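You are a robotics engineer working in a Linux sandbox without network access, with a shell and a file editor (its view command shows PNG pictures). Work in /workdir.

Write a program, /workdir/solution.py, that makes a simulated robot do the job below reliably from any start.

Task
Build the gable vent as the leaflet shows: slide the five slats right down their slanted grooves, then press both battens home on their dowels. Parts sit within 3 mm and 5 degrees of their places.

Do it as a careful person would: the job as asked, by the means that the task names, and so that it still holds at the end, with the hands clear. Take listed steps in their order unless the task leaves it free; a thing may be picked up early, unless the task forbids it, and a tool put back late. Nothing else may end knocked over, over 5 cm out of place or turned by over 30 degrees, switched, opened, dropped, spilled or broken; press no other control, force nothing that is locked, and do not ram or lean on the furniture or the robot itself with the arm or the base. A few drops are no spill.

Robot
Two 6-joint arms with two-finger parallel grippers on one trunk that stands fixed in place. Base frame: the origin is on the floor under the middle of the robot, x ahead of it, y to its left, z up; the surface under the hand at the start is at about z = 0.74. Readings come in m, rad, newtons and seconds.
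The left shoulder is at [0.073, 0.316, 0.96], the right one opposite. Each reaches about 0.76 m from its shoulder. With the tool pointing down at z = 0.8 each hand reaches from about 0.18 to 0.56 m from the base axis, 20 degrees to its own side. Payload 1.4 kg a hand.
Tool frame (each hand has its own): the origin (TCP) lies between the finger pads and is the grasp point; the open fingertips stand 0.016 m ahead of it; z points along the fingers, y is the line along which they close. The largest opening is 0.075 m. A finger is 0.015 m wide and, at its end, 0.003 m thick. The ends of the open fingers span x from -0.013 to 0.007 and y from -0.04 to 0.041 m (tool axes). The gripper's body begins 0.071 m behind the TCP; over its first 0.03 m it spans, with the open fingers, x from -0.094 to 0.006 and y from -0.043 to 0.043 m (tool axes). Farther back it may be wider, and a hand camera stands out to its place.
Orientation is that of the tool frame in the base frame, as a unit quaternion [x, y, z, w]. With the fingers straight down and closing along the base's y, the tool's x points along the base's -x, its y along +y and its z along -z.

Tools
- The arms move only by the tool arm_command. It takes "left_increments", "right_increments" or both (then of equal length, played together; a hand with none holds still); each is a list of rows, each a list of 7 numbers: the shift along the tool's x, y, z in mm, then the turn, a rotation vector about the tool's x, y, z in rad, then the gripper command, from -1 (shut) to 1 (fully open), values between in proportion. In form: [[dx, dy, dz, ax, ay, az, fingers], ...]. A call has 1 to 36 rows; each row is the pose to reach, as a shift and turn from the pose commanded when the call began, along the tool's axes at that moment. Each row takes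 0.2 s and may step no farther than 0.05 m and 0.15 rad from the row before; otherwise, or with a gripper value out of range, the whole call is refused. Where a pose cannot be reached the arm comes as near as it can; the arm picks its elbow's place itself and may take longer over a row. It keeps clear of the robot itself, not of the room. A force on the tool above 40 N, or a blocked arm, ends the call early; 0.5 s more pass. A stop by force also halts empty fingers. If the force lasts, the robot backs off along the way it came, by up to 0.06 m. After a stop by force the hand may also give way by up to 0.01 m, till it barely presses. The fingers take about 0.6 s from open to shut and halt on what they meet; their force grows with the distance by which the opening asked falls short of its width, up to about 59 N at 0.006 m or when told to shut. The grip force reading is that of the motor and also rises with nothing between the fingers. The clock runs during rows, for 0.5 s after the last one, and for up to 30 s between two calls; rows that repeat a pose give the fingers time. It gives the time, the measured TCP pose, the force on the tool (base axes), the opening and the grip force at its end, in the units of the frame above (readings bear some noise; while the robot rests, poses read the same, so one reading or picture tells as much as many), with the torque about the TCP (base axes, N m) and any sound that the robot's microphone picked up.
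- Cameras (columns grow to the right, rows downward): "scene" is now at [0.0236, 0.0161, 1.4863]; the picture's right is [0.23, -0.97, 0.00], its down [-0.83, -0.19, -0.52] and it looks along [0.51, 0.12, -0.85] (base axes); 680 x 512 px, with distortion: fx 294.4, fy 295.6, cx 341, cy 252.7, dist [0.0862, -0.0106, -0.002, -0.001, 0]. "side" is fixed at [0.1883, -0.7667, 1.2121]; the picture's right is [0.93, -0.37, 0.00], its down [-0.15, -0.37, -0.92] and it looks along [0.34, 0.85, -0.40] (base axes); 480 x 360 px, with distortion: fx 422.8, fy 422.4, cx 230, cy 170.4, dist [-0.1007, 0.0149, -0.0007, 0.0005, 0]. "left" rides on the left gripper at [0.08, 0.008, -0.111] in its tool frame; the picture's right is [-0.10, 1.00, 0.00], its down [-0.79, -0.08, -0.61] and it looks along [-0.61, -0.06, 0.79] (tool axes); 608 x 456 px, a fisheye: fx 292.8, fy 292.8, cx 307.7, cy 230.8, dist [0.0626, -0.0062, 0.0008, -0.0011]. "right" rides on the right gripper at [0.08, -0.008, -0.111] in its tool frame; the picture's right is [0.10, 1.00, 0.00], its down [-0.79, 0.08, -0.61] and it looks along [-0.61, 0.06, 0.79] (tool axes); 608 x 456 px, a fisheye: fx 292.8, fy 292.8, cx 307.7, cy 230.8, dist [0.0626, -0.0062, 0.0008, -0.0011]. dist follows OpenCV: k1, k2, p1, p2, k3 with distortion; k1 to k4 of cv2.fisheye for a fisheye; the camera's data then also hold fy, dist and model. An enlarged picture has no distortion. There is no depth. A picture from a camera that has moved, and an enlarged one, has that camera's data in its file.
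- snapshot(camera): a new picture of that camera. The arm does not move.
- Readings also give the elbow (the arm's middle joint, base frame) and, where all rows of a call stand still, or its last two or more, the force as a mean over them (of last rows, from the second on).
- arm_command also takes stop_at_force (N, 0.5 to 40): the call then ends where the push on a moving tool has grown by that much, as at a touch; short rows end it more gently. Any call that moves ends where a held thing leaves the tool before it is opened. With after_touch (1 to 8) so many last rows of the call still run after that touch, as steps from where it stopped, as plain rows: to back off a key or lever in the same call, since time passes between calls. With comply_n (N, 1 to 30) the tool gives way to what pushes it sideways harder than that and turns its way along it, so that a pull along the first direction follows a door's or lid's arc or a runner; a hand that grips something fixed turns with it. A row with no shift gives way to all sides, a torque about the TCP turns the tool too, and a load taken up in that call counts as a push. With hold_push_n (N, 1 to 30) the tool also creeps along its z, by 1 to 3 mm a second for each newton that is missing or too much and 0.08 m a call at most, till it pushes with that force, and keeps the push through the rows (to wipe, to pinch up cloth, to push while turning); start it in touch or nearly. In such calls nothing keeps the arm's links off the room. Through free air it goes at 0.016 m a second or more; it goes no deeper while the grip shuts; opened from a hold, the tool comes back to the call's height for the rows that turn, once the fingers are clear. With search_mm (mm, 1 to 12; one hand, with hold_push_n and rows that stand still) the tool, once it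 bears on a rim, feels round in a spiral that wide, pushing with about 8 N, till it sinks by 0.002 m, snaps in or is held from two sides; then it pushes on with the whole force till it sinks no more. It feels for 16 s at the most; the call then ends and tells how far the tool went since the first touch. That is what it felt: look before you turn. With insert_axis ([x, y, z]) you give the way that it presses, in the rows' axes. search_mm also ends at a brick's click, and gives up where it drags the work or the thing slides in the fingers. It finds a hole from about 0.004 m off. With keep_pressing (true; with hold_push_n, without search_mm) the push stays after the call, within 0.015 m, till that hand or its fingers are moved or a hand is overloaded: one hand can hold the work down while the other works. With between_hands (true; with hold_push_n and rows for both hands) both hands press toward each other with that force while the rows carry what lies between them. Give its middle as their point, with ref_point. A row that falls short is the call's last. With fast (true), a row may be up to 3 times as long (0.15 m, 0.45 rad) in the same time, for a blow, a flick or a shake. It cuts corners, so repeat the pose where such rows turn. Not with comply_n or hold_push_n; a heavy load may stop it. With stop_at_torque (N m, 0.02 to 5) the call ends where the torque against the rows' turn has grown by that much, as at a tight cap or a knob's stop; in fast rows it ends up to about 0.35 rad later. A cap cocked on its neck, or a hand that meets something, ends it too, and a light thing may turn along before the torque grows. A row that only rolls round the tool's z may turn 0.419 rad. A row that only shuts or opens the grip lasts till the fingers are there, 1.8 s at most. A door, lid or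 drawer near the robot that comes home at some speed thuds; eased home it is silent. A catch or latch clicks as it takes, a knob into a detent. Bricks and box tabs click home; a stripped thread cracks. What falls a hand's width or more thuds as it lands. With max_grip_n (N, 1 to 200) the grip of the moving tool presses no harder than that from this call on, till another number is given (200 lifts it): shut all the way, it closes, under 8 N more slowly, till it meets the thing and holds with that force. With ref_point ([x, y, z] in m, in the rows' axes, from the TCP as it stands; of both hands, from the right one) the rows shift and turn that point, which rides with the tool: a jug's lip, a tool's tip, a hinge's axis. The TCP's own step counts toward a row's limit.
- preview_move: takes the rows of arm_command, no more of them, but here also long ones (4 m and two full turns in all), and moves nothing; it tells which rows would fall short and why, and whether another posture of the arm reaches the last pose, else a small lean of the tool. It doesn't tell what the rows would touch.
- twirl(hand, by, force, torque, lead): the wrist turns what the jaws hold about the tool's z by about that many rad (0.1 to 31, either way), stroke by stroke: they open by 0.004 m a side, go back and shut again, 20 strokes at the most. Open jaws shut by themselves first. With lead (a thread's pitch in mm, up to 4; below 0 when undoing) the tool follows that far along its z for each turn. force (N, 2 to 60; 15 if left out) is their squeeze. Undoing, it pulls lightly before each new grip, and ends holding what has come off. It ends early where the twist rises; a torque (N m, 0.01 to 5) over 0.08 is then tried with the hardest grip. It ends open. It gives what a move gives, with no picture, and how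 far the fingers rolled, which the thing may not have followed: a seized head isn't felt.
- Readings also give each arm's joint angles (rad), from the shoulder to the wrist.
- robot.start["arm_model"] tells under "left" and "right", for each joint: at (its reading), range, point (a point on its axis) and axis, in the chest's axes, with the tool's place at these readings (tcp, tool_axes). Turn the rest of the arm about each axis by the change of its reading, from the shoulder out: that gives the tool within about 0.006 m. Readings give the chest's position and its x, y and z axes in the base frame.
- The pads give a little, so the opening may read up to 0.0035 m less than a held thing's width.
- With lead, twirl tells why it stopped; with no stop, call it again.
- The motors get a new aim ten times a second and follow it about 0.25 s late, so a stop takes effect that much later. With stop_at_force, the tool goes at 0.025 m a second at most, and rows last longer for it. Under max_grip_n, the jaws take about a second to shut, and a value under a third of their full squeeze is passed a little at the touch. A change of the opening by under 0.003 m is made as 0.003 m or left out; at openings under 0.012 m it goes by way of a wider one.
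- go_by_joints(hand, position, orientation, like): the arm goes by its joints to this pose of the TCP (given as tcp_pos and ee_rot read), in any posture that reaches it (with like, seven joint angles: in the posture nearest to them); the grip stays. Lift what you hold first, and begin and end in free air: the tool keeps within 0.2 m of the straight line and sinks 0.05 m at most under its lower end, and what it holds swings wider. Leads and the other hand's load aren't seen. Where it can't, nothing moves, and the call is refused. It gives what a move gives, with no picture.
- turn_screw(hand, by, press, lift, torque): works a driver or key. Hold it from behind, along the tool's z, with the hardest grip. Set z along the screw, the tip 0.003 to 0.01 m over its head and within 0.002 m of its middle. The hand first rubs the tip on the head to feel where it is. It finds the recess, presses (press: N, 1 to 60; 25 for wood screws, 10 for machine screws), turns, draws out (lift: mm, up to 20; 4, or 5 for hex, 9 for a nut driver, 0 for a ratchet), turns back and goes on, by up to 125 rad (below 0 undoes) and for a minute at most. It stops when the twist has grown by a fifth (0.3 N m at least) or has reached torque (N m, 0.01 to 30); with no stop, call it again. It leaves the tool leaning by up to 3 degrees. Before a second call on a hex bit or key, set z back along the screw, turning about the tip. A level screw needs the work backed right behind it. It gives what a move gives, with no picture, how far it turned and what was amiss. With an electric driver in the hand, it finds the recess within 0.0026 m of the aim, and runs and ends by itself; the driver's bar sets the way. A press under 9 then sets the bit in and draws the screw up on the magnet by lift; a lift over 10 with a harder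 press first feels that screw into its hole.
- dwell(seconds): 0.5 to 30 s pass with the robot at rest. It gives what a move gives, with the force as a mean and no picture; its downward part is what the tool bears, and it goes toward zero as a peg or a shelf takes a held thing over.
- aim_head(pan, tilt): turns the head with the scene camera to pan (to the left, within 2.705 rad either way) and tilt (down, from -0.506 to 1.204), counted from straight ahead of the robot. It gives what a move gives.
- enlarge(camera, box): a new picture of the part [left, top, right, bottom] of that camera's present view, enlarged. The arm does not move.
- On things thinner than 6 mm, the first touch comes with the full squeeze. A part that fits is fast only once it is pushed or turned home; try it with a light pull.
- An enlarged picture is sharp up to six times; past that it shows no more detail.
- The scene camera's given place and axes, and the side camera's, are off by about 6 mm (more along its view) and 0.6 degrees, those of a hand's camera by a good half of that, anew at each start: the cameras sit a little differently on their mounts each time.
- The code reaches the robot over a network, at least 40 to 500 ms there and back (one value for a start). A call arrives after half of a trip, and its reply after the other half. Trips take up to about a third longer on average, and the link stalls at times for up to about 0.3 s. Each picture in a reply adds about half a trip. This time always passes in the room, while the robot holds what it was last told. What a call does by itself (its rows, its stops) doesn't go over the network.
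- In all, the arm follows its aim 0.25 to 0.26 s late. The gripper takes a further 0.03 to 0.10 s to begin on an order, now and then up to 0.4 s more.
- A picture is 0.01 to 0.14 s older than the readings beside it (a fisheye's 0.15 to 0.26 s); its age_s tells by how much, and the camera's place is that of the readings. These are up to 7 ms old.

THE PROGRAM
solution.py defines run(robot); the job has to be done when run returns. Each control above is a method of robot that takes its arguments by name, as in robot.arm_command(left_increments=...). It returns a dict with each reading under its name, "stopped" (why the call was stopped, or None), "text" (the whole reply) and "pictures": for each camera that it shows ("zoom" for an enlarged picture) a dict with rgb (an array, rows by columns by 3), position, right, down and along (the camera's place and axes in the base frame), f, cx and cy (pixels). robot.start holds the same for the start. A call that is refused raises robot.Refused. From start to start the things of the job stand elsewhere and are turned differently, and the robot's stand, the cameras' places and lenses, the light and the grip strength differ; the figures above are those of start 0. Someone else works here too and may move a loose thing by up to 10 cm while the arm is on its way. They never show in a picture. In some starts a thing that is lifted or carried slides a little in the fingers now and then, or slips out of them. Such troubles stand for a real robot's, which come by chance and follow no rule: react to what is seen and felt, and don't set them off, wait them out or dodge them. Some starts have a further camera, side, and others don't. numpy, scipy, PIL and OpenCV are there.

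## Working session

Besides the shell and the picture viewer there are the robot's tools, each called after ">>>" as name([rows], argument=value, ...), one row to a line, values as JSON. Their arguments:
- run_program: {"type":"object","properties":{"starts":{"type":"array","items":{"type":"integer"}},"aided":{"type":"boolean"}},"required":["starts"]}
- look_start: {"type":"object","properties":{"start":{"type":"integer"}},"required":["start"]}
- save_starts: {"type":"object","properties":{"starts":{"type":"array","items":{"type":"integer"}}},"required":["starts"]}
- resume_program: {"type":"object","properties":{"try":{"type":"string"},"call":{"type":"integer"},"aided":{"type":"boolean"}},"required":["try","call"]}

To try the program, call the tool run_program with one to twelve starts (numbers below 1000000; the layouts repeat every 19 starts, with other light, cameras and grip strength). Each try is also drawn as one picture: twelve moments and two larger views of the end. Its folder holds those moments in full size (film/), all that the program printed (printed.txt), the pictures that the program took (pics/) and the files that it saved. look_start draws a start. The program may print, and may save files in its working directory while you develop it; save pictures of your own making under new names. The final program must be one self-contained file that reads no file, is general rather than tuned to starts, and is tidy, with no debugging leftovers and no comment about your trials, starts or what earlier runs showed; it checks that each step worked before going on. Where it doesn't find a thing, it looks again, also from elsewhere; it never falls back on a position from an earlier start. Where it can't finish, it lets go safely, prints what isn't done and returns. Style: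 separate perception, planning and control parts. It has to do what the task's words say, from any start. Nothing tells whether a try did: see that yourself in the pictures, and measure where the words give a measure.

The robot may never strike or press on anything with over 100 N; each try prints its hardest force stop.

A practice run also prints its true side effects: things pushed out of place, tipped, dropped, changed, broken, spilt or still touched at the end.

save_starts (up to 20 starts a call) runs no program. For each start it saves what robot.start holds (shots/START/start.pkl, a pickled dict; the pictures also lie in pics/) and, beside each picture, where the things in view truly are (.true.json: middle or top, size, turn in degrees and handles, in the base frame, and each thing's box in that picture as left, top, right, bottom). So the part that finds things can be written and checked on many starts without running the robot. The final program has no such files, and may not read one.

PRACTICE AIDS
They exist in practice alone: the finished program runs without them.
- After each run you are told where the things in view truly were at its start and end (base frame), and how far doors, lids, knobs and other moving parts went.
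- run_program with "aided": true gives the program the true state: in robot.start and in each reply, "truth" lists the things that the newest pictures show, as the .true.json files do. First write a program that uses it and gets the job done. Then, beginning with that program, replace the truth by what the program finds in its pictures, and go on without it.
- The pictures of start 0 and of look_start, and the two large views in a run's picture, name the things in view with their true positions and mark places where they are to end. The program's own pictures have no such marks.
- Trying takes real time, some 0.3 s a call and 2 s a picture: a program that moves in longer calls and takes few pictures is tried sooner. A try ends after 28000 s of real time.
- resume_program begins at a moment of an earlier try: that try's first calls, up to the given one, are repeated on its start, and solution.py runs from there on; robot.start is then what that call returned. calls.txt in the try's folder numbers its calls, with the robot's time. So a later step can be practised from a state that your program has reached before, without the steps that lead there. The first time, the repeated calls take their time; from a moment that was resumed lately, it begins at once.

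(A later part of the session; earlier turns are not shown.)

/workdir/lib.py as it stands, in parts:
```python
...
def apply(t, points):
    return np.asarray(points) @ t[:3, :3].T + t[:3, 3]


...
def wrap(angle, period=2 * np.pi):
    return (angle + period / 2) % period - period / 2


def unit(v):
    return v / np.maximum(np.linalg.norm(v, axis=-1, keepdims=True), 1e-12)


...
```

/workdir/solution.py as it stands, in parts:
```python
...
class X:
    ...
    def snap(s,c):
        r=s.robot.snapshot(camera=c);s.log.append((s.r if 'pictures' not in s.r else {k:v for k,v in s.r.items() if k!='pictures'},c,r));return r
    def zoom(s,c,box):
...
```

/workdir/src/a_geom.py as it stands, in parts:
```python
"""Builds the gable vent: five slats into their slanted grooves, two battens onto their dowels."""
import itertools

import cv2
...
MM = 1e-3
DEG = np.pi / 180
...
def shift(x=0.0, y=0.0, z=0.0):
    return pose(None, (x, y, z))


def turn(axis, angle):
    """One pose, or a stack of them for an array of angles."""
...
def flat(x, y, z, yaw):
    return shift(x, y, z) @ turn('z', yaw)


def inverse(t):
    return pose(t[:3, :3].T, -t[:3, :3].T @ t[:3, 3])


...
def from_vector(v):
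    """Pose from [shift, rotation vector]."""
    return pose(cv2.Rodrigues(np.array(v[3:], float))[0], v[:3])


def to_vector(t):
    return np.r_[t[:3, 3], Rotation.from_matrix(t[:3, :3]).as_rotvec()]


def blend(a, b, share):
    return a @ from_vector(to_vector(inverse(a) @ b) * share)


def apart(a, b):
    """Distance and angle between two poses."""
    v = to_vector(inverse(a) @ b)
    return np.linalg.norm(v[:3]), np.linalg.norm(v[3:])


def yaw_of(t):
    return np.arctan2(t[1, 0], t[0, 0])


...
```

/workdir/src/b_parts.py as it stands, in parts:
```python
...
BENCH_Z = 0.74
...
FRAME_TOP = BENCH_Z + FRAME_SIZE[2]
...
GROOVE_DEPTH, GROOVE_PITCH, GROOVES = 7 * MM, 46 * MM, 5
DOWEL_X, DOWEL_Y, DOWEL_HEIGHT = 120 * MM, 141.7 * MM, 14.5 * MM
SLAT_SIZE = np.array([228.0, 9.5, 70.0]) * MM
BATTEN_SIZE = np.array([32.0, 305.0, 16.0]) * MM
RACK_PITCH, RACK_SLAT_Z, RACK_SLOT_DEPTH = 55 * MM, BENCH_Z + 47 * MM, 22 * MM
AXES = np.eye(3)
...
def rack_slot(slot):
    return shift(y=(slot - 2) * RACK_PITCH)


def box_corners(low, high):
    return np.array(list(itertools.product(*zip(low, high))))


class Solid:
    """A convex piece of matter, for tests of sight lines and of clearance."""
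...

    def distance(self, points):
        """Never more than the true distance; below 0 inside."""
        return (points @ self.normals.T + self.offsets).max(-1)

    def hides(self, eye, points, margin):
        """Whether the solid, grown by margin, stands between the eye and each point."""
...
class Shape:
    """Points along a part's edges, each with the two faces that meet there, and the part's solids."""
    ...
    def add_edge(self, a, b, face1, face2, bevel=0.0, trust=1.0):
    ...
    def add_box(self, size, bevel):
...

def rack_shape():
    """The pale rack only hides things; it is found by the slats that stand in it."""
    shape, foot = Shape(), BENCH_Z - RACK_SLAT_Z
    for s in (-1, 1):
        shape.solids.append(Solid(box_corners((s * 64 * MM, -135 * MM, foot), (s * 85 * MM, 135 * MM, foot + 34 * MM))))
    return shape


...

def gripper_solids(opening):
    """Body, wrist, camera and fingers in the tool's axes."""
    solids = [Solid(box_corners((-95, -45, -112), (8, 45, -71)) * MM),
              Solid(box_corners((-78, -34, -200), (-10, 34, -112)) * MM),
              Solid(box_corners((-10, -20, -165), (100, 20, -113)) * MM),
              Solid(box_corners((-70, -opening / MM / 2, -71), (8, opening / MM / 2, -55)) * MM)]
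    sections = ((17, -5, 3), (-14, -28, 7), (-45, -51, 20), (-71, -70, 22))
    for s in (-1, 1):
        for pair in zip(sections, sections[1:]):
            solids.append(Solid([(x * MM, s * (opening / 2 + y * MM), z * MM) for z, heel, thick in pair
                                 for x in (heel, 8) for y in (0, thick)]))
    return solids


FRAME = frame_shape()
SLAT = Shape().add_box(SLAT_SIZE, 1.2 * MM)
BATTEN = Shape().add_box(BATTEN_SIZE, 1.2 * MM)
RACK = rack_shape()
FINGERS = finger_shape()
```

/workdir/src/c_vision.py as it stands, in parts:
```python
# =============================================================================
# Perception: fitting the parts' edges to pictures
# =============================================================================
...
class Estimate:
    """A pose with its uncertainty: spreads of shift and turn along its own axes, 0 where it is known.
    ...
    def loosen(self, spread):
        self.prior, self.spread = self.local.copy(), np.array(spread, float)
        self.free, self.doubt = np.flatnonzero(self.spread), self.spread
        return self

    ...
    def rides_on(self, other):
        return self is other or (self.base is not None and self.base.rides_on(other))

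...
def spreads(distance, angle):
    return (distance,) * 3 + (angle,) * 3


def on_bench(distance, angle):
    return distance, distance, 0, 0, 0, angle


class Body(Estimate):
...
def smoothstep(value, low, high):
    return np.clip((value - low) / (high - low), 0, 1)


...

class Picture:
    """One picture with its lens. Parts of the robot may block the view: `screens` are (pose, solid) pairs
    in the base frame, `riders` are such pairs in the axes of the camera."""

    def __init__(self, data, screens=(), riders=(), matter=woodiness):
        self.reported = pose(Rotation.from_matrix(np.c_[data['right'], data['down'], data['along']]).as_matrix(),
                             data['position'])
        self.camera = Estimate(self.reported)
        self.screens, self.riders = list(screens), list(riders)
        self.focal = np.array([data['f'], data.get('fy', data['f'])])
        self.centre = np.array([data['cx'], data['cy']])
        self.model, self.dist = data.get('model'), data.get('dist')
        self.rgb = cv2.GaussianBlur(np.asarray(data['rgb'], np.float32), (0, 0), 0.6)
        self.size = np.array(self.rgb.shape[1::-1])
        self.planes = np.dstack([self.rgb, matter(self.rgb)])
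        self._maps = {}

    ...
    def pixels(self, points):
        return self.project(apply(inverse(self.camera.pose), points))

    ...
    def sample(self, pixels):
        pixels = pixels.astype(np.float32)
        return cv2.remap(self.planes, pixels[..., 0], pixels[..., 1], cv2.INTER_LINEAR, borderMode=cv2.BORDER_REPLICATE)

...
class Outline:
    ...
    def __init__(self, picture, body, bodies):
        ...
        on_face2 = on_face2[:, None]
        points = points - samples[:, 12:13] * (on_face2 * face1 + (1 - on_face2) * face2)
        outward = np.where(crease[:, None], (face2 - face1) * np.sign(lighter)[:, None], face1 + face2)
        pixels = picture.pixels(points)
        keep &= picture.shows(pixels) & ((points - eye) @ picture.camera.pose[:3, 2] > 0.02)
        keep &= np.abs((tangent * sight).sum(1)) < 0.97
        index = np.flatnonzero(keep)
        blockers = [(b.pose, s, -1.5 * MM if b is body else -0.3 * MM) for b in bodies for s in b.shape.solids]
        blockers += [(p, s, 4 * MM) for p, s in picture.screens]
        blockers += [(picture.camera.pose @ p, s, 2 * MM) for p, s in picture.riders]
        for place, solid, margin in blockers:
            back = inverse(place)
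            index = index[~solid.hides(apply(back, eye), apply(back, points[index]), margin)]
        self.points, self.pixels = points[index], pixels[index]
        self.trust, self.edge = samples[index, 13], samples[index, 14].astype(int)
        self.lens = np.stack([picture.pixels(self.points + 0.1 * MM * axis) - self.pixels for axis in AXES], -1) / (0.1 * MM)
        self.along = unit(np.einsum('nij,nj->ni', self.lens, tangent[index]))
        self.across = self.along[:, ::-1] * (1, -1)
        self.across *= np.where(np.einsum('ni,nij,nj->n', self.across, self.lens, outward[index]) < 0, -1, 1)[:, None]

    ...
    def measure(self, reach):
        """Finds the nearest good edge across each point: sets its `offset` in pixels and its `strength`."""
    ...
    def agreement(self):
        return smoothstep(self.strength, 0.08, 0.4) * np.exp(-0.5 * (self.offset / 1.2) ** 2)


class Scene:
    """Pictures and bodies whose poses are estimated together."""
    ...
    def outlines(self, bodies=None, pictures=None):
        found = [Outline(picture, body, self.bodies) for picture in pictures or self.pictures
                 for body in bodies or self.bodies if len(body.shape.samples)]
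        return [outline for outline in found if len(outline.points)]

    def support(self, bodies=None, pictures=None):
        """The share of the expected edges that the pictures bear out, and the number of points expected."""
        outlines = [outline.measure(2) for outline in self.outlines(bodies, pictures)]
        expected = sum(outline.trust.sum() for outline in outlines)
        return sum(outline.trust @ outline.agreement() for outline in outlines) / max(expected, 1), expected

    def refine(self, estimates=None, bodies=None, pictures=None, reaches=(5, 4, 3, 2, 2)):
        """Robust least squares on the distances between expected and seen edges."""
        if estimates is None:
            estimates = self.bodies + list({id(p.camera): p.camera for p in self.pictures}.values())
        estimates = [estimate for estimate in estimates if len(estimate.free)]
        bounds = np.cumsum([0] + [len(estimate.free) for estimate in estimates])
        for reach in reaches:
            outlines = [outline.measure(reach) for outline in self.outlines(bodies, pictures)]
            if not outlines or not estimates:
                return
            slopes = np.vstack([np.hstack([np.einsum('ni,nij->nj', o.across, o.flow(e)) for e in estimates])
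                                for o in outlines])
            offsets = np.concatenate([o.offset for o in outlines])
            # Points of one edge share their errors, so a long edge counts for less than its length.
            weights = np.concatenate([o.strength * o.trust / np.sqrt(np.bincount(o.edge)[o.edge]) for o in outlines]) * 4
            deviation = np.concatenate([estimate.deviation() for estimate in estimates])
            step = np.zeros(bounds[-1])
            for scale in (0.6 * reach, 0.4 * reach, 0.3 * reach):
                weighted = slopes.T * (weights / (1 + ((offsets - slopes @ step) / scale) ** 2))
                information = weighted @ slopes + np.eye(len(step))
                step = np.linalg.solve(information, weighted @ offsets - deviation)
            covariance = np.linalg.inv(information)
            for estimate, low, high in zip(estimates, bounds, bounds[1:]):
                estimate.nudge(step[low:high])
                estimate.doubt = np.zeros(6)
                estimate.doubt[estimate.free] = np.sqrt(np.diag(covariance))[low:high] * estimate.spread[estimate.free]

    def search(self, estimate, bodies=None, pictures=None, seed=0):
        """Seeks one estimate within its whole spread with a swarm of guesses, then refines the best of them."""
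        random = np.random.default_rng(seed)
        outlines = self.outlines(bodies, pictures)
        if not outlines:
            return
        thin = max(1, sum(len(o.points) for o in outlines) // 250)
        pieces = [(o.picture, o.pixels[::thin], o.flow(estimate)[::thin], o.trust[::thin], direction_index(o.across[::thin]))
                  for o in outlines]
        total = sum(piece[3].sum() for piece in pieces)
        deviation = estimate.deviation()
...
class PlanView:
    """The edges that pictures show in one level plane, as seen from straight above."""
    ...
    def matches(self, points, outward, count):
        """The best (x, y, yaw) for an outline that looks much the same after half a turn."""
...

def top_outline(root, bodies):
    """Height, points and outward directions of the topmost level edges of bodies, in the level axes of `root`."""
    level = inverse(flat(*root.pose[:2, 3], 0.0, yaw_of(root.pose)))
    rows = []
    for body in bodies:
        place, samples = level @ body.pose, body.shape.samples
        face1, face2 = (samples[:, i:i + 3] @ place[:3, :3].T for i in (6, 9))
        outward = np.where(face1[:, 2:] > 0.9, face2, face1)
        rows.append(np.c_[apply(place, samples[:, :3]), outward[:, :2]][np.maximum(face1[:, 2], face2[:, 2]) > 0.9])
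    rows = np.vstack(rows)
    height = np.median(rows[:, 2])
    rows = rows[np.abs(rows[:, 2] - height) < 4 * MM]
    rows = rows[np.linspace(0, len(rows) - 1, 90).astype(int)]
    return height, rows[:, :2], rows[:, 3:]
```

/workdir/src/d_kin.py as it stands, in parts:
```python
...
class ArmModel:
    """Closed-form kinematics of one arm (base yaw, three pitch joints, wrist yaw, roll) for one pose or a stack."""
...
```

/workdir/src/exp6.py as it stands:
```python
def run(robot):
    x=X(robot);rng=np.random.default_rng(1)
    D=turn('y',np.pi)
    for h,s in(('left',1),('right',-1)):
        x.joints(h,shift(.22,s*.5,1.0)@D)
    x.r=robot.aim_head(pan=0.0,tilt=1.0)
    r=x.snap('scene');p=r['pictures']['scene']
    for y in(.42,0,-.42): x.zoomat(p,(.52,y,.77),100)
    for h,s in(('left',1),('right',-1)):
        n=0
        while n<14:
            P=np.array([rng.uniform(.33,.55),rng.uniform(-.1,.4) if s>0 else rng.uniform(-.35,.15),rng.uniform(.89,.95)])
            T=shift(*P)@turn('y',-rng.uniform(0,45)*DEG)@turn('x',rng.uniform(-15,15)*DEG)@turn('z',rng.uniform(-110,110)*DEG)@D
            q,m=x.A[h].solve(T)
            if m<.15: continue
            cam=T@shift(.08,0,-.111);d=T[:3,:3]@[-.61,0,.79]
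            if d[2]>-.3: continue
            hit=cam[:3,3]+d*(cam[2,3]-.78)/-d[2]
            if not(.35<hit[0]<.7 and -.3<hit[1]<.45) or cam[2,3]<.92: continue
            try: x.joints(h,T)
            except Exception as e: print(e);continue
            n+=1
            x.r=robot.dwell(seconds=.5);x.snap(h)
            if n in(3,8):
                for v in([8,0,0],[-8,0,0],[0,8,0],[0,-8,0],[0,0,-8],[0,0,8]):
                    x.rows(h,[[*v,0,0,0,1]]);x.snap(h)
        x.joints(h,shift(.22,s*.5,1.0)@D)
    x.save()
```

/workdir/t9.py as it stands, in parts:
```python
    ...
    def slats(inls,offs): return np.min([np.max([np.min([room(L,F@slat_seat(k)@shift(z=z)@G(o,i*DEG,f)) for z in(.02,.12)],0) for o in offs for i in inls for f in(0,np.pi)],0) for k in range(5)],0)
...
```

View /workdir/v/a.png

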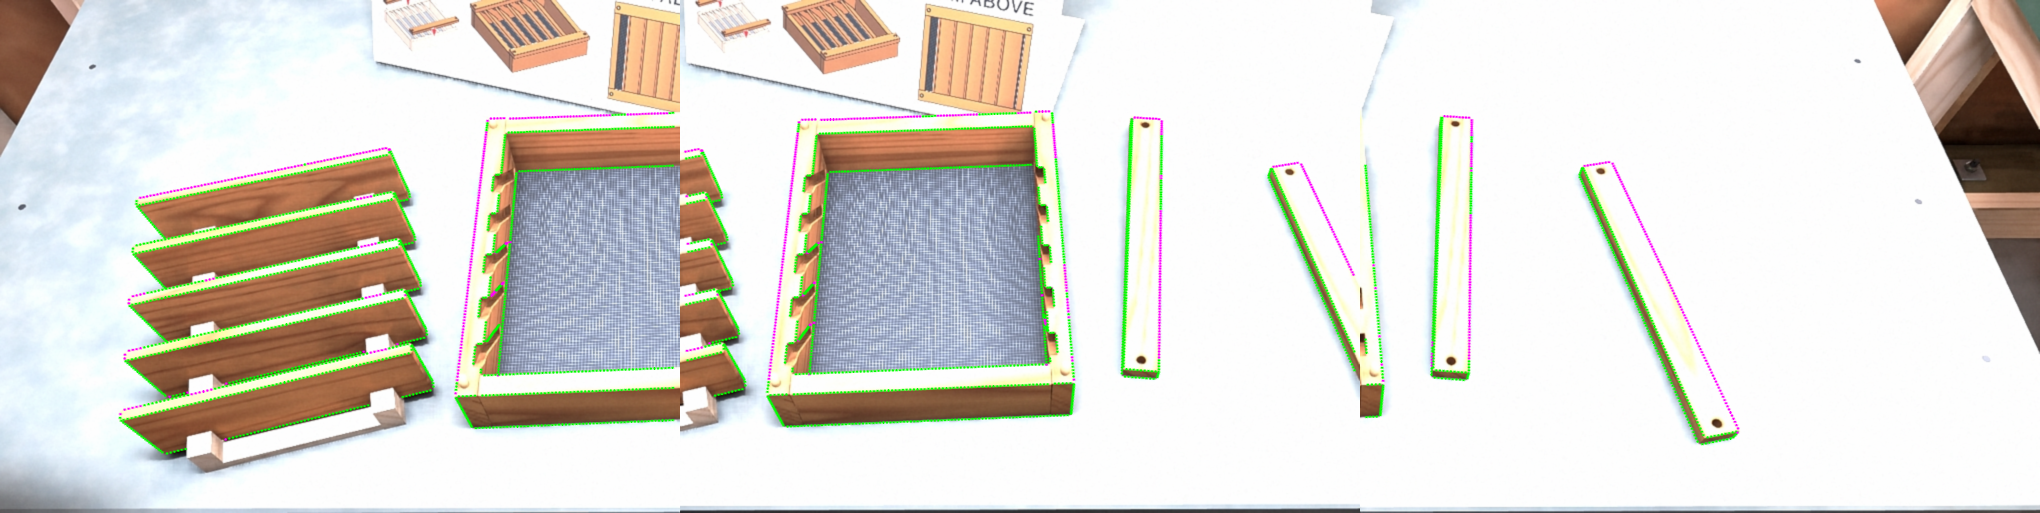

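```bash
cd /workdir
python3 - <<'E'
s=open('src/b_parts.py').read()
s=s.replace('''    def distance(self, points):''','''    def skin(self, spacing):
        """Points all over the surface."""
        points = []
        for a, b, c in self.corners[ConvexHull(self.corners).simplices]:
            a, b, c = min(itertools.permutations((a, b, c)), key=lambda t: -np.linalg.norm(t[1] - t[2]))
            u, v = np.meshgrid(*(np.linspace(0, 1, int(np.linalg.norm(end - a) / spacing) + 2) for end in (b, c)))
            inside = u + v < 1.001
            points.append(a + np.outer(u[inside], b - a) + np.outer(v[inside], c - a))
        return np.unique(np.round(np.vstack(points), 4), axis=0)

    def distance(self, points):''')
s=s.replace('''def rack_shape():''','''def batten_shape():
    shape, top = Shape().add_box(BATTEN_SIZE, 1.2 * MM), BATTEN_SIZE[2] / 2
    for end in (-1, 1):
        for outward in turn('z', np.arange(6) * 60 * DEG)[:, :3, 0]:
            rim, along = (0, end * DOWEL_Y, top) + HOLE_RADIUS * outward, np.cross(AXES[2], outward) * 2 * MM
            shape.add_edge(rim - along, rim + along, AXES[2], -outward, trust=0.4)
    return shape


def rack_shape():''')
s=s.replace("BATTEN = Shape().add_box(BATTEN_SIZE, 1.2 * MM)","BATTEN = batten_shape()")
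s=s.replace("DOWEL_X, DOWEL_Y, DOWEL_HEIGHT = 120 * MM, 141.7 * MM, 14.5 * MM","DOWEL_X, DOWEL_Y, DOWEL_HEIGHT, HOLE_RADIUS = 120 * MM, 141.7 * MM, 14.5 * MM, 4.6 * MM")
s=s.replace('''def gripper_solids(opening):
''','''@functools.lru_cache(None)
def gripper_solids(opening):
''')
s+='''# Upper arm, forearm and wrist, each in the axes of the joint that carries it.
LINKS = (Solid(box_corners((-45, -50, -40), (45, 50, 300)) * MM),
         Solid(np.vstack([box_corners((-45, -50, -40), (45, 50, 100)), box_corners((210, -35, 25), (280, 35, 95))]) * MM),
         Solid(box_corners((-40, -40, -110), (40, 40, 30)) * MM))
'''
open('src/b_parts.py','w').write(s)
s=open('src/a_geom.py').read()
s=s.replace("import itertools\n","import functools\nimport itertools\n")
open('src/a_geom.py','w').write(s)

s=open('src/c_vision.py').read()
s=s.replace('''    """One picture with its lens. Parts of the robot may block the view: `screens` are (pose, solid) pairs
    in the base frame, `riders` are such pairs in the axes of the camera."""''','''    """One picture with its lens. `screens` are (estimate, solid) pairs of the robot that may block the view."""''')
s=s.replace('''    def __init__(self, data, screens=(), riders=(), matter=woodiness):
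        self.reported = pose(Rotation.from_matrix(np.c_[data['right'], data['down'], data['along']]).as_matrix(),
                             data['position'])
        self.camera = Estimate(self.reported)
        self.screens, self.riders = list(screens), list(riders)
''','''    def __init__(self, data, camera, screens=(), matter=woodiness):
        self.camera, self.screens = camera, list(screens)
''')
s=s.replace('''class Picture:''','''def reported_place(data):
    return pose(Rotation.from_matrix(np.c_[data['right'], data['down'], data['along']]).as_matrix(), data['position'])


class Picture:''')
s=s.replace('''        blockers += [(p, s, 4 * MM) for p, s in picture.screens]
        blockers += [(picture.camera.pose @ p, s, 2 * MM) for p, s in picture.riders]
''','''        blockers += [(e.pose, s, 2 * MM) for e, s in picture.screens]
''')
s=s.replace('''        for place, solid, margin in blockers:
''','''        for place, solid, margin in blockers if len(index) else ():
''')
s=s.replace('''        self.trust, self.edge = samples[index, 13], samples[index, 14].astype(int)
''','''        # Points of one edge share their errors, so a long edge counts for less than its length.
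        edge = samples[index, 14].astype(int)
        self.trust = samples[index, 13] / np.sqrt(np.bincount(edge)[edge])
''')
s=s.replace('''            # Points of one edge share their errors, so a long edge counts for less than its length.
            weights = np.concatenate([o.strength * o.trust / np.sqrt(np.bincount(o.edge)[o.edge]) for o in outlines]) * 4
''','''            weights = 4 * np.concatenate([o.strength * o.trust for o in outlines])
''')
s=s.replace('''the pictures bear out, and the number of points expected."""''','''the pictures bear out, and how much was expected."""''')
s=s.replace('''    def refine(self, estimates=None, bodies=None, pictures=None, reaches=(5, 4, 3, 2, 2)):''','''    def refine(self, estimates, bodies=None, pictures=None, reaches=(5, 4, 3, 2, 2)):''')
s=s.replace('''        if estimates is None:
            estimates = self.bodies + list({id(p.camera): p.camera for p in self.pictures}.values())
''','')
s=s.replace("def search(self, estimate, bodies=None, pictures=None, seed=0):","def search(self, estimate, bodies=None, pictures=None):").replace("default_rng(seed)","default_rng(0)")
open('src/c_vision.py','w').write(s)
E
cat >> src/d_kin.py <<'E'


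class Calibration:
    """Where the tool truly is for given joint readings. Learns the errors of the joints' zeros,
    of the arm's foot and of the tool's seat from the places at which the hand camera finds itself."""

    PRIOR = np.r_[np.array([0.7, 1.2, 2.0, 2.5, 1.2, 2.5]) * DEG, 4 * MM, 4 * MM, 2 * MM, spreads(2 * MM, 0.4 * DEG)]
    SCATTER = np.array(spreads(1.3 * MM, 0.22 * DEG))
    WIDEST = np.array(spreads(9 * MM, 2.7 * DEG))

    def __init__(self, model):
        self.model, self.sightings = model, []
        self.errors, self.covariance = np.zeros(15), np.eye(15)

    def tool(self, joints, errors=None):
        errors = (self.errors if errors is None else errors) * self.PRIOR
        return shift(*errors[6:9]) @ self.model.tool(joints + errors[:6]) @ from_vector(errors[9:])

    def links(self, joints):
        errors = self.errors * self.PRIOR
        return [shift(*errors[6:9]) @ link for link in self.model.links(joints + errors[:6])[:3]]

    def joints(self, tool):
        errors = self.errors * self.PRIOR
        return self.model.joints(shift(*-errors[6:9]) @ tool @ inverse(from_vector(errors[9:]))) - errors[:6]

    def room(self, joints):
        """The least angle left to a limit, both as the joints read and as they truly stand."""
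        return np.minimum(self.model.room(joints), self.model.room(joints + (self.errors * self.PRIOR)[:6]))

    def _slopes(self, joints):
        back = inverse(self.tool(joints))
        return np.array([to_vector(back @ self.tool(joints, self.errors + step)) for step in np.eye(15) / 100]).T * 100

    def spread(self, joints):
        slopes = self._slopes(joints)
        return np.minimum(np.sqrt(np.diag(slopes @ self.covariance @ slopes.T) + self.SCATTER ** 2), self.WIDEST)

    def learn(self, joints, seen, doubt):
        self.sightings = [s for s in self.sightings if np.abs(s[0] - joints).max() > 0.1]
        self.sightings.append((joints, seen, np.hypot(doubt, self.SCATTER)))
        for robust in (0, 1):
            information, pull = np.eye(15), -self.errors
            for q, place, noise in self.sightings:
                slopes, miss = self._slopes(q) / noise[:, None], to_vector(inverse(self.tool(q)) @ place) / noise
                weight = 1 / (1 + robust * (miss @ miss) / 30)
                information, pull = information + weight * slopes.T @ slopes, pull + weight * slopes.T @ miss
            self.covariance = np.linalg.inv(information)
            self.errors = self.errors + self.covariance @ pull
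E
cat > src/e_arm.py <<'E'


# =============================================================================
# Control: moving the arms
# =============================================================================

FULL_OPENING = 75 * MM


class Setback(Exception):
    """A step did not work out."""


class Arm:
    """One arm. Its methods take the poses at which the tool is truly to be, not those that it would read."""

    PLAY = np.array([2.5, 6.0, 1.5, 0.0, 4.0, 2.2]) * 1e-3   # how far friction lets each joint trail its aim
    ROW_SHIFT, ROW_TURN = 30 * MM, 0.1

    def __init__(self, rig, side):
        self.rig, self.side = rig, side
        self.model = ArmModel(side, rig.robot.start)
        self.calibration = Calibration(self.model)
        self.hand, self.lens = Estimate(np.eye(4)), None
        self.correction = np.eye(4)
        self.load = None
        self.read(rig.robot.start)
        self.aim, self.slack, self.opening = self.joints, np.zeros(6), self.gap

    def read(self, reply):
        self.reading = pose(Rotation.from_quat(reply[self.side + '_ee_rot']).as_matrix(), reply[self.side + '_tcp_pos'])
        self.joints = self.model.joints(self.reading)
        self.gap = reply[self.side + '_finger_gap']
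        self.force = np.array(reply[self.side + '_ft_force'])
        self.hand.local = self.calibration.tool(self.joints) @ self.correction

    @property
    def pose(self):
        return self.hand.pose

    def sighted(self, learn):
        """Takes over the place at which vision has just put the hand."""
        if learn:
            self.calibration.learn(self.joints, self.pose, self.hand.doubt)
        self.correction = inverse(self.calibration.tool(self.joints)) @ self.pose

    def joints_for(self, tool):
        return self.calibration.joints(tool @ inverse(self.correction))

    def room_at(self, tool):
        return self.calibration.room(self.calibration.joints(tool))

    def solids(self, joints=None, opening=None):
        """(estimate, solid) pairs of the links and the gripper, as they stand or at other joint angles."""
        hand = self.hand if joints is None else Estimate(self.calibration.tool(joints))
        links = self.calibration.links(self.joints if joints is None else joints)
        gripper = gripper_solids(round(self.gap if opening is None else opening, 3))
        return [(Estimate(link), solid) for link, solid in zip(links, LINKS)] + [(hand, solid) for solid in gripper]

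    def _play(self, aims, **options):
        """Sends joint aims as rows. Returns the robot's reply."""
        fingers = float(np.clip(2 * self.opening / FULL_OPENING - 1, -1, 1))
        for first in range(0, len(aims), 24):
            back = inverse(self.model.tool(self.aim))
            rows = [[*(to_vector(back @ self.model.tool(aim)) * (1000, 1000, 1000, 1, 1, 1)).tolist(), fingers]
                    for aim in aims[first:first + 24]]
            reply = self.rig.call('arm_command', **{self.side + '_increments': rows}, **options)
            for aim in aims[first:first + 24]:
                self.slack, self.aim = np.clip(self.slack + aim - self.aim, -self.PLAY, self.PLAY), aim
            if reply['stopped'] or 'hold_push_n' in options:
                self.aim, self.slack = self.joints, np.zeros(6)
            if reply['stopped']:
                break
        return reply

    def follow(self, path, pace=1.0, **options):
        """Goes through joint readings, keeping the lead that the aim has over the arm, and comes to rest."""
        lead, slack, last, corners = self.aim - self.slack - self.joints, self.slack, self.joints, [self.aim]
        for joints in path:
            share = smoothstep(np.abs(joints - last), 0.5e-3, 2e-3)
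            slack, last = slack + share * (self.PLAY * np.sign(joints - last) - slack), joints
            corners.append(joints + lead + slack)
        fine = np.vstack([np.linspace(a, b, 8, endpoint=False) for a, b in zip(corners, corners[1:])] + [corners[-1]])
        tools = self.model.tool(fine)
        steps = [max(distance / self.ROW_SHIFT, angle / self.ROW_TURN) for distance, angle in map(apart, tools, tools[1:])]
        progress = np.r_[0, np.cumsum(steps)] / pace + np.arange(len(fine)) * 1e-9
        count = int(np.ceil(1.25 * progress[-1]))
        time = np.arange(1, count + 1) / count
        eased = (time - 0.25 * np.sin(2 * np.pi * time) / (2 * np.pi)) * progress[-1]
        aims = np.stack([np.interp(eased, progress, column) for column in fine.T], -1)
        return self._play([*aims, aims[-1], aims[-1]], **options)

    def glide(self, *targets, pace=0.4, **options):
        """Goes in straight lines through the targets."""
        path = []
        for start, end in zip((self.pose,) + targets, targets):
            distance, angle = apart(start, end)
            count = int(max(distance / (15 * MM), angle / 0.08)) + 1
            path += [self.joints_for(blend(start, end, (i + 1) / count)) for i in range(count)]
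        if self.calibration.room(np.array(path)).min() < min(-0.1, self.calibration.room(self.joints) - 0.02):
            raise Setback(f'the {self.side} arm does not reach that far')
        return self.follow(path, pace, **options)

    def settle(self, target, within=1.2 * MM, tries=4):
        """Corrects until the tool is at the target; a turn counts as the shift that it makes 0.1 m away."""
        for _ in range(tries):
            distance, angle = apart(self.pose, target)
            if distance < within and angle * 0.1 < within * 0.6:
                return
            self.glide(target)

    def travel(self, path, pace=1.0):
        """Goes a long way through free air."""
        self.aim, self.correction = self.joints + self.slack, np.eye(4)
        reply = self.follow(path, pace)
        if reply['stopped']:
            raise Setback(f"the {self.side} arm was stopped on its way: {reply['stopped']}")

    def open(self, opening):
        self.opening = opening
        return self._play([self.aim] * 3)

    def close(self, force=200):
        self.opening = 0.0
        return self._play([self.aim] * 6, max_grip_n=force)


class Rig:
    """The robot: two arms and its cameras."""

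    def __init__(self, robot):
        self.robot = robot
        self.left, self.right = Arm(self, 'left'), Arm(self, 'right')
        self.arms = (self.left, self.right)

    def other(self, arm):
        return self.left if arm is self.right else self.right

    def call(self, control, **arguments):
        try:
            reply = getattr(self.robot, control)(**arguments)
        except self.robot.Refused as refusal:
            raise Setback(f'{control} was refused: {refusal}') from refusal
        if 'left_tcp_pos' in reply:
            for arm in self.arms:
                arm.read(reply)
        return reply

    def screens(self):
        return self.left.solids() + self.right.solids()
E
cat > src/f_bench.py <<'E'


# =============================================================================
# Perception: what stands where on the bench
# =============================================================================

SEEN = 0.58          # the support from which a body counts as seen
ENOUGH_EDGES = 12    # with less than this in view, nothing is concluded
STILL = on_bench(1 * MM, 0.3 * DEG)
NUDGED = on_bench(4 * MM, 1.5 * DEG)
FIXED = (0,) * 6


class Bench:
    """The world model, and the looking that keeps it up to date."""

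    AREA = (0.22, -0.75), (0.82, 0.75)
    WORK_DEPTH = 0.40

    def __init__(self, rig):
        self.rig = rig
        self.frame = Body(FRAME, shift(z=FRAME_TOP))
        self.rack = Body(RACK, shift(z=RACK_SLAT_Z))
        self.slats = [Body(SLAT, rack_slot(slot), base=self.rack) for slot in range(GROOVES)]
        self.battens = [Body(BATTEN, shift(z=BENCH_Z + BATTEN_SIZE[2] / 2)) for _ in range(2)]
        self.found = []
        self.head, self.wide_view = None, None
        self.front = None
        for arm in rig.arms:
            arm.lens = self._lens_place(arm, rig.robot.start['pictures'][arm.side])

    @staticmethod
    def _lens_place(arm, data):
        """Finds where a hand camera sits on its gripper from the way that it sees the open fingers."""
        reported = inverse(arm.reading) @ reported_place(data)
        lens = Estimate(reported, spreads(3.5 * MM, 0.35 * DEG))
        scene = Scene([Picture(data, lens, matter=darkness)], [Body(FINGERS, np.eye(4))])
        scene.search(lens)
        scene.refine([lens])
        return Estimate(lens.pose if scene.support()[0] > 0.7 else reported, base=arm.hand)

    def bodies(self):
        everything = [self.frame, self.rack, *self.slats, *self.battens]
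        return [body for body in everything if any(body.rides_on(root) for root in self.found) or self.is_held(body)]

    def is_held(self, body):
        return any(body.rides_on(arm.hand) for arm in self.rig.arms)

    def riders(self, root):
        return [body for body in (self.frame, *self.slats, *self.battens) if body.rides_on(root)]

    def hand_picture(self, arm):
        data = self.rig.call('snapshot', camera=arm.side)['pictures'][arm.side]
        arm.hand.loosen(arm.calibration.spread(arm.joints))
        return Picture(data, arm.lens, self.rig.screens())

    def head_picture(self, low, high):
        """An enlarged picture of a part of the bench."""
        corners = self.wide_view.pixels(box_corners((*low, BENCH_Z), (*high, BENCH_Z + 0.09)))
        box = np.clip([corners.min(0), corners.max(0)], 0, self.wide_view.size - 1).astype(int).ravel().tolist()
        return Picture(self.rig.call('enlarge', camera='scene', box=box)['pictures']['zoom'], self.head, self.rig.screens())

    def head_pictures(self):
        (near, right), (far, left) = self.AREA
        edges = np.linspace(right, left, 5)
        return [self.head_picture((near + 0.06, a), (far - 0.06, b)) for a, b in zip(edges, edges[1:])]

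    def aim_head(self):
        self.rig.call('aim_head', pan=0.0, tilt=1.0)
        data = self.rig.call('snapshot', camera='scene')['pictures']['scene']
        self.head = Estimate(reported_place(data), (4 * MM, 4 * MM, 7 * MM) + (0.5 * DEG,) * 3)
        self.wide_view = Picture(data, self.head)

    def measure_front(self):
        """The bench's front edge is where the picture gets darker toward the robot all along a line."""
        xs, ys = np.arange(0.2, 0.42, 2 * MM), np.linspace(-0.35, 0.35, 70)
        grid = np.stack(np.meshgrid(xs, ys, [BENCH_Z]), -1)[:, :, 0]
        brightness = np.log(self.wide_view.sample(self.wide_view.pixels(grid))[..., 1] + 20)
        self.front = xs[2 + np.argmax(np.percentile(brightness[:, 4:] - brightness[:, :-4], 30, axis=0))]

    def find(self, root, pictures, reach=None, also=()):
        """Seeks a thing that rests on the bench, anywhere or within reach of its last place.
        The estimates in `also` are refined along with it. Returns whether it was found."""
        riders = self.riders(root)
        known = [body for body in self.bodies() if not body.rides_on(root)]
        height, points, outward = top_outline(root, riders)
        low, high = np.array(self.AREA)
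        if reach is not None:
            reach += np.hypot(*np.abs(points).max(0))
            low, high = np.maximum(low, root.pose[:2, 3] - reach), np.minimum(high, root.pose[:2, 3] + reach)
        scene = Scene(pictures, known + riders + [root] * (root not in riders))
        estimates = [root, *also]
        before, results = [estimate.local for estimate in estimates], []
        for x, y, yaw in PlanView(pictures, height, low, high, known).matches(points, outward, 5):
            for half_turn in (0, np.pi) if root.shape in (FRAME, RACK) else (0,):
                for estimate, local in zip(estimates, before):
                    estimate.local = local
                root.local = flat(x, y, root.pose[2, 3], yaw + half_turn)
                root.loosen(on_bench(6 * MM, 2 * DEG))
                scene.refine(estimates, riders, reaches=(8, 6, 4, 3, 2, 2))
                share, expected = scene.support(riders)
                results.append((share * min(1, expected / ENOUGH_EDGES), [estimate.local for estimate in estimates]))
        share, places = max(results, key=lambda result: result[0])
        for estimate, local in zip(estimates, places if share > SEEN else before):
            estimate.local = local
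        root.loosen(NUDGED)
        self.found = [other for other in self.found if other is not root] + [root] * bool(share > SEEN)
        note('find', root, share, [round(r[0], 2) for r in results])
        return share > SEEN

    def missing(self):
        roots = [self.frame, self.rack] + [part for part in self.slats + self.battens if part.base is None]
        return [root for root in roots if root not in self.found and self.riders(root)]

    def survey(self):
        """Finds everything with the head camera, and with that how this camera truly stands."""
        pictures = self.head_pictures()
        for root in self.missing():
            if self.find(root, pictures, also=[] if self.found else [self.head]):
                for other in self.found:
                    other.loosen(on_bench(20 * MM, 3 * DEG))
                Scene(pictures, self.bodies()).refine([self.head, *self.found])

    def look(self, arms, loose=(), learn=True):
        """Places the hands by what their cameras see, and refines the `loose` (estimate, spread) pairs with them.
        Returns the scene."""
        pictures = [self.hand_picture(arm) for arm in arms]
        scene = Scene(pictures, self.bodies())
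        for root in self.found:
            root.loosen(STILL)
        for estimate, spread in loose:
            estimate.loosen(spread)
        resting = [body for body in scene.bodies if not self.is_held(body)]
        placed = []
        for arm, picture in zip(arms, pictures):
            scene.search(arm.hand, resting, [picture])
            if any(self.bears_out(scene, self.riders(root), [picture]) for root in self.found):
                placed.append(arm)
            else:
                arm.hand.local = arm.hand.prior
        for estimate, _ in loose:
            scene.search(estimate, self.riders(estimate))
        estimates = [estimate for estimate, _ in loose]
        estimates += [root for root in self.found if root not in estimates and self.bears_out(scene, self.riders(root))]
        bodies = [body for body in scene.bodies if any(body.rides_on(estimate) for estimate in estimates)]
        scene.refine(estimates + [arm.hand for arm in placed], bodies)
        for arm in placed:
            arm.sighted(learn)
        watch(scene, arms, placed, estimates)
        return scene

    @staticmethod
    def bears_out(scene, bodies, pictures=None, least=SEEN):
        share, expected = scene.support(bodies, pictures) if bodies else (0, 0)
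        return share > least and expected > ENOUGH_EDGES
E
cat > src/zdev.py <<'E'

# ---- development only
import pickle,time as _time
_f=open('out.txt','w');_n=[0];_B=[None];_T=[{}]
np.set_printoptions(precision=1,suppress=True,linewidth=200,sign=' ')
def _name(b):
    B=_B[0]
    if b is B.frame: return 'frame'
    if b is B.rack: return 'rack'
    if b in B.slats: return 'slat%d'%B.slats.index(b)
    if b in B.battens: return 'batten%d'%B.battens.index(b)
    return 'est'
def md(v): return np.r_[v[:3]*1000,v[3:]/DEG]
def _fmt(a):
    if isinstance(a,Body): return _name(a)+'@'+_fmt(a.pose)
    if isinstance(a,np.ndarray) and a.shape==(4,4): return '(%.0f,%.0f,%.0f|%.1f)'%(*(a[:3,3]*1000),yaw_of(a)/DEG)
    if isinstance(a,(float,np.floating)): return '%.3g'%a
    if isinstance(a,(list,tuple)): return '['+' '.join(map(_fmt,a))+']'
    return str(a)
def note(*a): _f.write('#%d '%_n[0]+' '.join(map(_fmt,a))+'\n');_f.flush()
def overlay(scene,pic,S=1.5):
    im=cv2.resize(np.clip(pic.rgb[...,::-1],0,255).astype('u1'),None,fx=S,fy=S,interpolation=cv2.INTER_CUBIC)
    for o in scene.outlines(None,[pic]):
        o.measure(2)
        for p,a in zip(o.pixels,o.agreement()):
            cv2.circle(im,tuple((((p+.5)*S-.5)*16).astype(int)),12,(0,255,0) if a>.5 else (255,0,255),-1,cv2.LINE_AA,4)
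    return im
def watch(scene,arms,placed,estimates):
    B=_B[0]
    s=' '.join('%s:%s'%(_name(e),'/'.join('%.2f(%d)'%scene.support(B.riders(e),[p]) for p in scene.pictures)) for e in estimates if B.riders(e))
    note('look',*['%s%s%s'%(a.side[0],'' if a in placed else '?',md(to_vector(inverse(a.hand.prior)@a.pose))) for a in arms],s)
    ims=[overlay(scene,p) for p in scene.pictures];H=min(i.shape[0] for i in ims)
    cv2.imwrite('look%03d.jpg'%_n[0],np.hstack([i[:H] for i in ims]),[cv2.IMWRITE_JPEG_QUALITY,88])
_call=Rig.call
def _logged(self,control,**k):
    r=_call(self,control,**k);_n[0]+=1
    if 'truth' in r: _T[0]=r['truth']
    heard=[l for l in r['text'].split('\n') if 'heard' in l or 'short' in l]
    if r.get('stopped') or heard: note('  !',control,r.get('stopped'),*heard)
    return r
Rig.call=_logged
_init=Bench.__init__
def _init2(self,rig): _B[0]=self;_init(self,rig)
Bench.__init__=_init2
def truths(*names):
    for t in _T[0]:
        if any(n in t['name'] for n in names): note('   truth',t['name'],str(t['centre']),t['yaw'],t['tilt'])
E
cat > build.sh <<'E'
#!/bin/bash
# build.sh [extra file]: development build;  build.sh final: clean build
cd /workdir
if [ "$1" = final ]; then python3 final.py; else cat src/[a-z]_*.py src/zdev.py $1 > solution.py; fi
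python3 -m py_compile solution.py
E
chmod +x build.sh
```

```text
(no output)
```

```bash
cd /workdir; python3 - <<'E'
s=open('src/c_vision.py').read()
a=s.index("def top_outline")
s=s[:a]+'''def top_outline(root, bodies):
    """The topmost level edges of bodies: their middle as a level pose, and their points and outward directions."""
    level = flat(*root.pose[:3, 3], yaw_of(root.pose))
    rows = []
    for body in bodies:
        place, samples = inverse(level) @ body.pose, body.shape.samples
        face1, face2 = (samples[:, i:i + 3] @ place[:3, :3].T for i in (6, 9))
        outward = np.where(face1[:, 2:] > 0.9, face2, face1)
        rows.append(np.c_[apply(place, samples[:, :3]), outward[:, :2]][np.maximum(face1[:, 2], face2[:, 2]) > 0.9])
    rows = np.vstack(rows)
    rows = rows[np.abs(rows[:, 2] - np.percentile(rows[:, 2], 50, method='lower')) < 4 * MM]
    middle = (rows[:, :3].min(0) + rows[:, :3].max(0)) / 2
    rows = rows[np.linspace(0, len(rows) - 1, 90).astype(int)]
    return level @ shift(*middle), rows[:, :2] - middle[:2], rows[:, 3:]
'''
open('src/c_vision.py','w').write(s)
s=open('src/f_bench.py').read()
a=s.index("        height, points, outward = top_outline");b=s.index("        share, places = max(")
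s=s[:a]+'''        middle, points, outward = top_outline(root, riders)
        low, high = np.array(self.AREA)
        if reach is not None:
            span = reach + np.hypot(*np.abs(points).max(0))
            low, high = np.maximum(low, middle[:2, 3] - span), np.minimum(high, middle[:2, 3] + span)
        scene = Scene(pictures, known + riders + [root] * (root not in riders))
        estimates = [root, *also]
        before, results = [estimate.local for estimate in estimates], []
        for x, y, yaw in PlanView(pictures, middle[2, 3], low, high, known).matches(points, outward, 5):
            for angle in yaw + np.array([0, np.pi]):
                turned = abs(wrap(angle - yaw_of(middle)))
                if turned > np.pi / 2 and (reach is not None or root is not self.frame):
                    continue
                for estimate, local in zip(estimates, before):
                    estimate.local = local
                root.local = flat(x, y, middle[2, 3], angle) @ inverse(middle) @ root.local
                root.loosen(on_bench(6 * MM, 2 * DEG))
                scene.refine(estimates, riders, reaches=(8, 6, 4, 3, 2, 2))
                share, expected = scene.support(riders)
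                results.append((share * min(1, expected / ENOUGH_EDGES), [estimate.local for estimate in estimates]))
'''+s[b:]
s=s.replace("self.rack = Body(RACK, shift(z=RACK_SLAT_Z))","self.rack = Body(RACK, flat(0, 0, RACK_SLAT_Z, -90 * DEG))")
open('src/f_bench.py','w').write(s)
E
cat > src/g_plan.py <<'E'


# =============================================================================
# Planning: clearance, paths and places to look from
# =============================================================================

FINGERS_DOWN = turn('y', np.pi)
THINGS_TOP = BENCH_Z + 0.09


@functools.lru_cache(None)
def skin_of(solids, spacing):
    return np.vstack([solid.skin(spacing) for solid in solids])


def nearest(points, obstacles):
    """The least distance from points to (pose, solid) pairs; anything over 0.06 counts as that."""
    least = 0.06
    for place, solid in obstacles:
        corners = apply(place, solid.corners)
        near = points[np.all((points > corners.min(0) - least) & (points < corners.max(0) + least), 1)]
        if len(near):
            least = min(least, solid.distance(apply(inverse(place), near)).min())
    return least


class Space:
    """Answers where an arm and its load may go."""

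    ARM_GAP = 20 * MM

    def __init__(self, bench):
        self.bench, self.rig = bench, bench.rig

    def resting(self, ignore=()):
        return [(body.pose, solid) for body in self.bench.bodies()
                if not self.bench.is_held(body) and body not in ignore for solid in body.shape.solids]

    def far_limit(self):
        """Nothing goes farther back than the parts lie or the work needs: the leaflet stands there."""
        return max([self.bench.front + self.bench.WORK_DEPTH]
                   + [apply(place, solid.corners)[:, 0].max() + 10 * MM for place, solid in self.resting()])

    def carried(self, arm):
        """Surface points of the arm's load, in the tool's axes."""
        points = [apply(inverse(arm.pose) @ body.pose, skin_of(tuple(body.shape.solids), 9 * MM))
                  for body in self.bench.bodies() if body.rides_on(arm.hand)]
        return np.vstack(points + [np.zeros((0, 3))])

    def partner(self, arm):
        """The other arm and its load as obstacles."""
        other = self.rig.other(arm)
        load = [(body, solid) for body in self.bench.bodies() if body.rides_on(other.hand) for solid in body.shape.solids]
        return [(estimate.pose, solid) for estimate, solid in other.solids() + load]

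    def clearance(self, arm, path, opening=None, things=None, partner=None, load=None):
        """The least gap that the arm keeps at the joint readings of `path`."""
        things = self.resting() if things is None else things
        partner = self.partner(arm) if partner is None else partner
        gripper = gripper_solids(round(arm.gap if opening is None else opening, 3))
        on_tool = np.vstack([skin_of(tuple(gripper[:4]), 16 * MM), skin_of(tuple(gripper[4:]), 8 * MM),
                             self.carried(arm) if load is None else load])
        least, far = np.inf, self.far_limit()
        for joints in np.atleast_2d(path):
            links = [apply(place, skin_of((solid,), 35 * MM)) for place, solid in zip(arm.calibration.links(joints), LINKS)]
            points = np.vstack([apply(arm.calibration.tool(joints), on_tool), *links[1:]])
            over_stand = np.maximum(points[:, 0] - STAND_FRONT, points[:, 2] - STAND_TOP).min()
            least = min(least, points[:, 2].min() - BENCH_Z, far + 15 * MM - points[:, 0].max(), over_stand,
                        nearest(points[points[:, 2] < THINGS_TOP + 0.06], things),
                        nearest(np.vstack([points, links[0]]), partner) - self.ARM_GAP)
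        return least

    def route(self, arm, target, gap=15 * MM):
        """Joint readings that lead to a tool pose, by way of higher places if need be; None if there are none."""
        start, goal = arm.joints, arm.calibration.joints(target)
        if arm.calibration.room(goal) < 0:
            return None
        gap = min(gap, self.clearance(arm, [start, goal]) - 2 * MM)
        home = arm.calibration.joints(self.aside(arm))
        ups = [arm.calibration.joints(shift(z=rise) @ arm.pose) for rise in (0.04, 0.09)]
        overs = [arm.calibration.joints(shift(z=rise) @ target) for rise in (0.04, 0.09)]
        middle = (start + goal) / 2
        tucked = [middle + (0, -lean, lean / 2, lean / 2, 0, 0) for lean in (0.15, 0.4)]
        detours = [[], *([via] for via in tucked + ups + overs), *map(list, zip(ups, overs)),
                   [ups[0], tucked[1], overs[0]], [home], [ups[1], home, overs[1]]]
        for detour in detours:
            corners = np.array([start, *detour, goal])
            if detour and arm.calibration.room(corners[1:-1]).min() < 0.03:
                continue
            path = np.vstack([np.linspace(a, b, int(np.abs(b - a).max() / 0.06) + 2)[1:] for a, b in zip(corners, corners[1:])])
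            if all(self.clearance(arm, part) >= gap for part in np.array_split(path, 4) if len(part)):
                return list(corners[1:])
        return None

    @staticmethod
    def aside(arm):
        """Where a hand is out of the way and out of the head camera's view of the bench."""
        return shift(0.25, -0.52 * arm.model.sign, 1.0) @ FINGERS_DOWN

    def viewpoints(self, arm, spot, toward, distance, keep_clear=(), landmarks=()):
        """Tool poses, best first, from which the hand camera sees a spot from about the direction `toward`."""
        offsets = [(turn('z', a) @ turn('y', b))[:3, 2] for b in np.arange(0, 61, 12) * DEG
                   for a in np.linspace(0, 2 * np.pi, int(12 * np.sin(b) / 0.4) + 1, endpoint=False)]
        tools, costs = [], []
        sight_in_tool = arm.lens.local @ turn('x', 18 * DEG)
        rolls = turn('z', np.arange(0, 360, 15) * DEG)
        for offset, scale in itertools.product(offsets, (0.85, 1.0, 1.2, 1.45)):
            right = unit(np.cross((0.1, 1.0, 0.0), -offset))
            eye = pose(np.c_[right, np.cross(-offset, right), -offset], spot + offset * distance * scale)
            tools.append(eye @ rolls @ inverse(sight_in_tool))
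            costs += [np.arccos(np.clip(offset @ unit(np.array(toward)), -1, 1)) + 1.5 * abs(np.log(scale))] * len(rolls)
        tools = np.vstack(tools)
        joints = arm.calibration.joints(tools)
        room = arm.calibration.room(joints)
        costs = np.array(costs) + 1.5 * np.maximum(0.35 - room, 0) + 0.08 * np.abs(joints - arm.joints).max(1)
        partner = list(keep_clear) or self.partner(arm)
        for index in [index for index in np.argsort(costs) if room[index] > 0.12][:400]:
            eye = (tools[index] @ arm.lens.local)[:3, 3]
            hidden = len(landmarks) and any(solid.hides(apply(inverse(place), eye), apply(inverse(place), landmarks), 0).any()
                                            for place, solid in partner)
            if not hidden and self.clearance(arm, joints[index], partner=partner) > 30 * MM:
                yield tools[index]
E
cat >> src/b_parts.py <<'E'
STAND_FRONT, STAND_TOP = 0.17, 0.91
E
cat > src/exp8.py <<'E'

def go(space,arm,T):
    p=space.route(arm,T)
    if p is None: raise Setback('no route')
    arm.travel(p)
def run(robot):
    rig=Rig(robot);B=Bench(rig);S=Space(B);B.front=.3
    for a in rig.arms: note('lens',md(to_vector(inverse(a.reading)@reported_place(robot.start['pictures'][a.side]))-to_vector(a.lens.local)));a.travel([a.calibration.joints(S.aside(a))])
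    B.aim_head();B.measure_front();B.survey();note('front',B.front,B.found);truths('frame','rack','batten')
    L=rig.left
    for spot,tw in((B.frame.pose[:3,3],(-.5,.6,1)),(B.rack.pose[:3,3],(-.6,0,1))):
        go(S,L,next(S.viewpoints(L,spot,tw,.33)));B.look([L])
    L.open(.042)
    for slot,lean,force in((4,None,4),(3,None,4)):
        slat=B.slats[slot]
        def G(lean,flip): return slat.pose@shift(0,0,.031)@turn('x',lean)@turn('z',flip)@turn('x',np.pi)
        lean,flip=next((l*DEG,f) for l in range(10,35) for f in(0,np.pi) if min(L.room_at(G(l*DEG,f)),L.room_at(shift(-.01,0,.045)@G(l*DEG,f)))>.12)
        note('lean',lean/DEG,flip)
        go(S,L,shift(-.015,0,.045)@G(lean,flip));B.look([L],[(B.rack,NUDGED)])
        L.glide(G(lean,flip)@shift(z=-.03));L.settle(G(lean,flip)@shift(z=-.03));B.look([L],[(B.rack,NUDGED)])
        L.glide(G(lean,flip));L.settle(G(lean,flip));note('err',md(to_vector(inverse(G(lean,flip))@L.pose)))
        def st(tag):
            B.head_picture((.3,.15),(.72,.5));note(tag,'gap',L.gap*1000,L.force,L.pose);truths('slat')
        st('open')
        L.close(force);st('closed')
        for i in range(3):
            L.glide(shift(-.002,0,.012)@L.pose,pace=.2);st('up')
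        L.close();st('tight')
        L.glide(shift(-.03,0,.04)@L.pose);st('out')
        break
E
./build.sh src/exp8.py
```

```text
(no output)
```

>>> run_program(starts=[6], aided=true)

```text
start 6: the program ran to its end; ended at 61 s after 36 calls; force stops 0; side effects: vent slat5 is still touched; picture: runs/014_start6/film.png
truly, at the start (base frame, m): vent frame middle [0.425, 0.009, 0.779], turned 80.0 degrees; cedar slat middle [0.432, 0.323, 0.787], turned -85.0 degrees; cedar slat middle [0.486, 0.327, 0.787], turned -85.0 degrees; cedar slat middle [0.541, 0.332, 0.787], turned -85.0 degrees; cedar slat middle [0.596, 0.336, 0.787], turned -85.0 degrees; cedar slat middle [0.651, 0.341, 0.787], turned -85.0 degrees; cedar batten middle [0.471, -0.215, 0.748], turned -93.0 degrees; cedar batten middle [0.509, -0.283, 0.748], turned 94.0 degrees; slat rack middle [0.541, 0.332, 0.757], turned -85.0 degrees
truly, at the end (base frame, m): vent frame middle [0.425, 0.009, 0.779], turned 80.0 degrees; cedar slat middle [0.411, 0.324, 0.791], turned -83.0 degrees; cedar slat middle [0.465, 0.33, 0.801], turned -83.0 degrees; cedar slat middle [0.519, 0.336, 0.812], turned -83.0 degrees; cedar slat middle [0.572, 0.342, 0.823], turned -83.0 degrees; cedar slat middle [0.622, 0.343, 0.851], turned -81.0 degrees; cedar batten middle [0.471, -0.215, 0.748], turned -93.0 degrees; cedar batten middle [0.509, -0.283, 0.748], turned 94.0 degrees; slat rack middle [0.526, 0.337, 0.783], turned -83.0 degrees; vent leaflet middle [0.811, 0.04, 0.873], turned -88.0 degrees
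```

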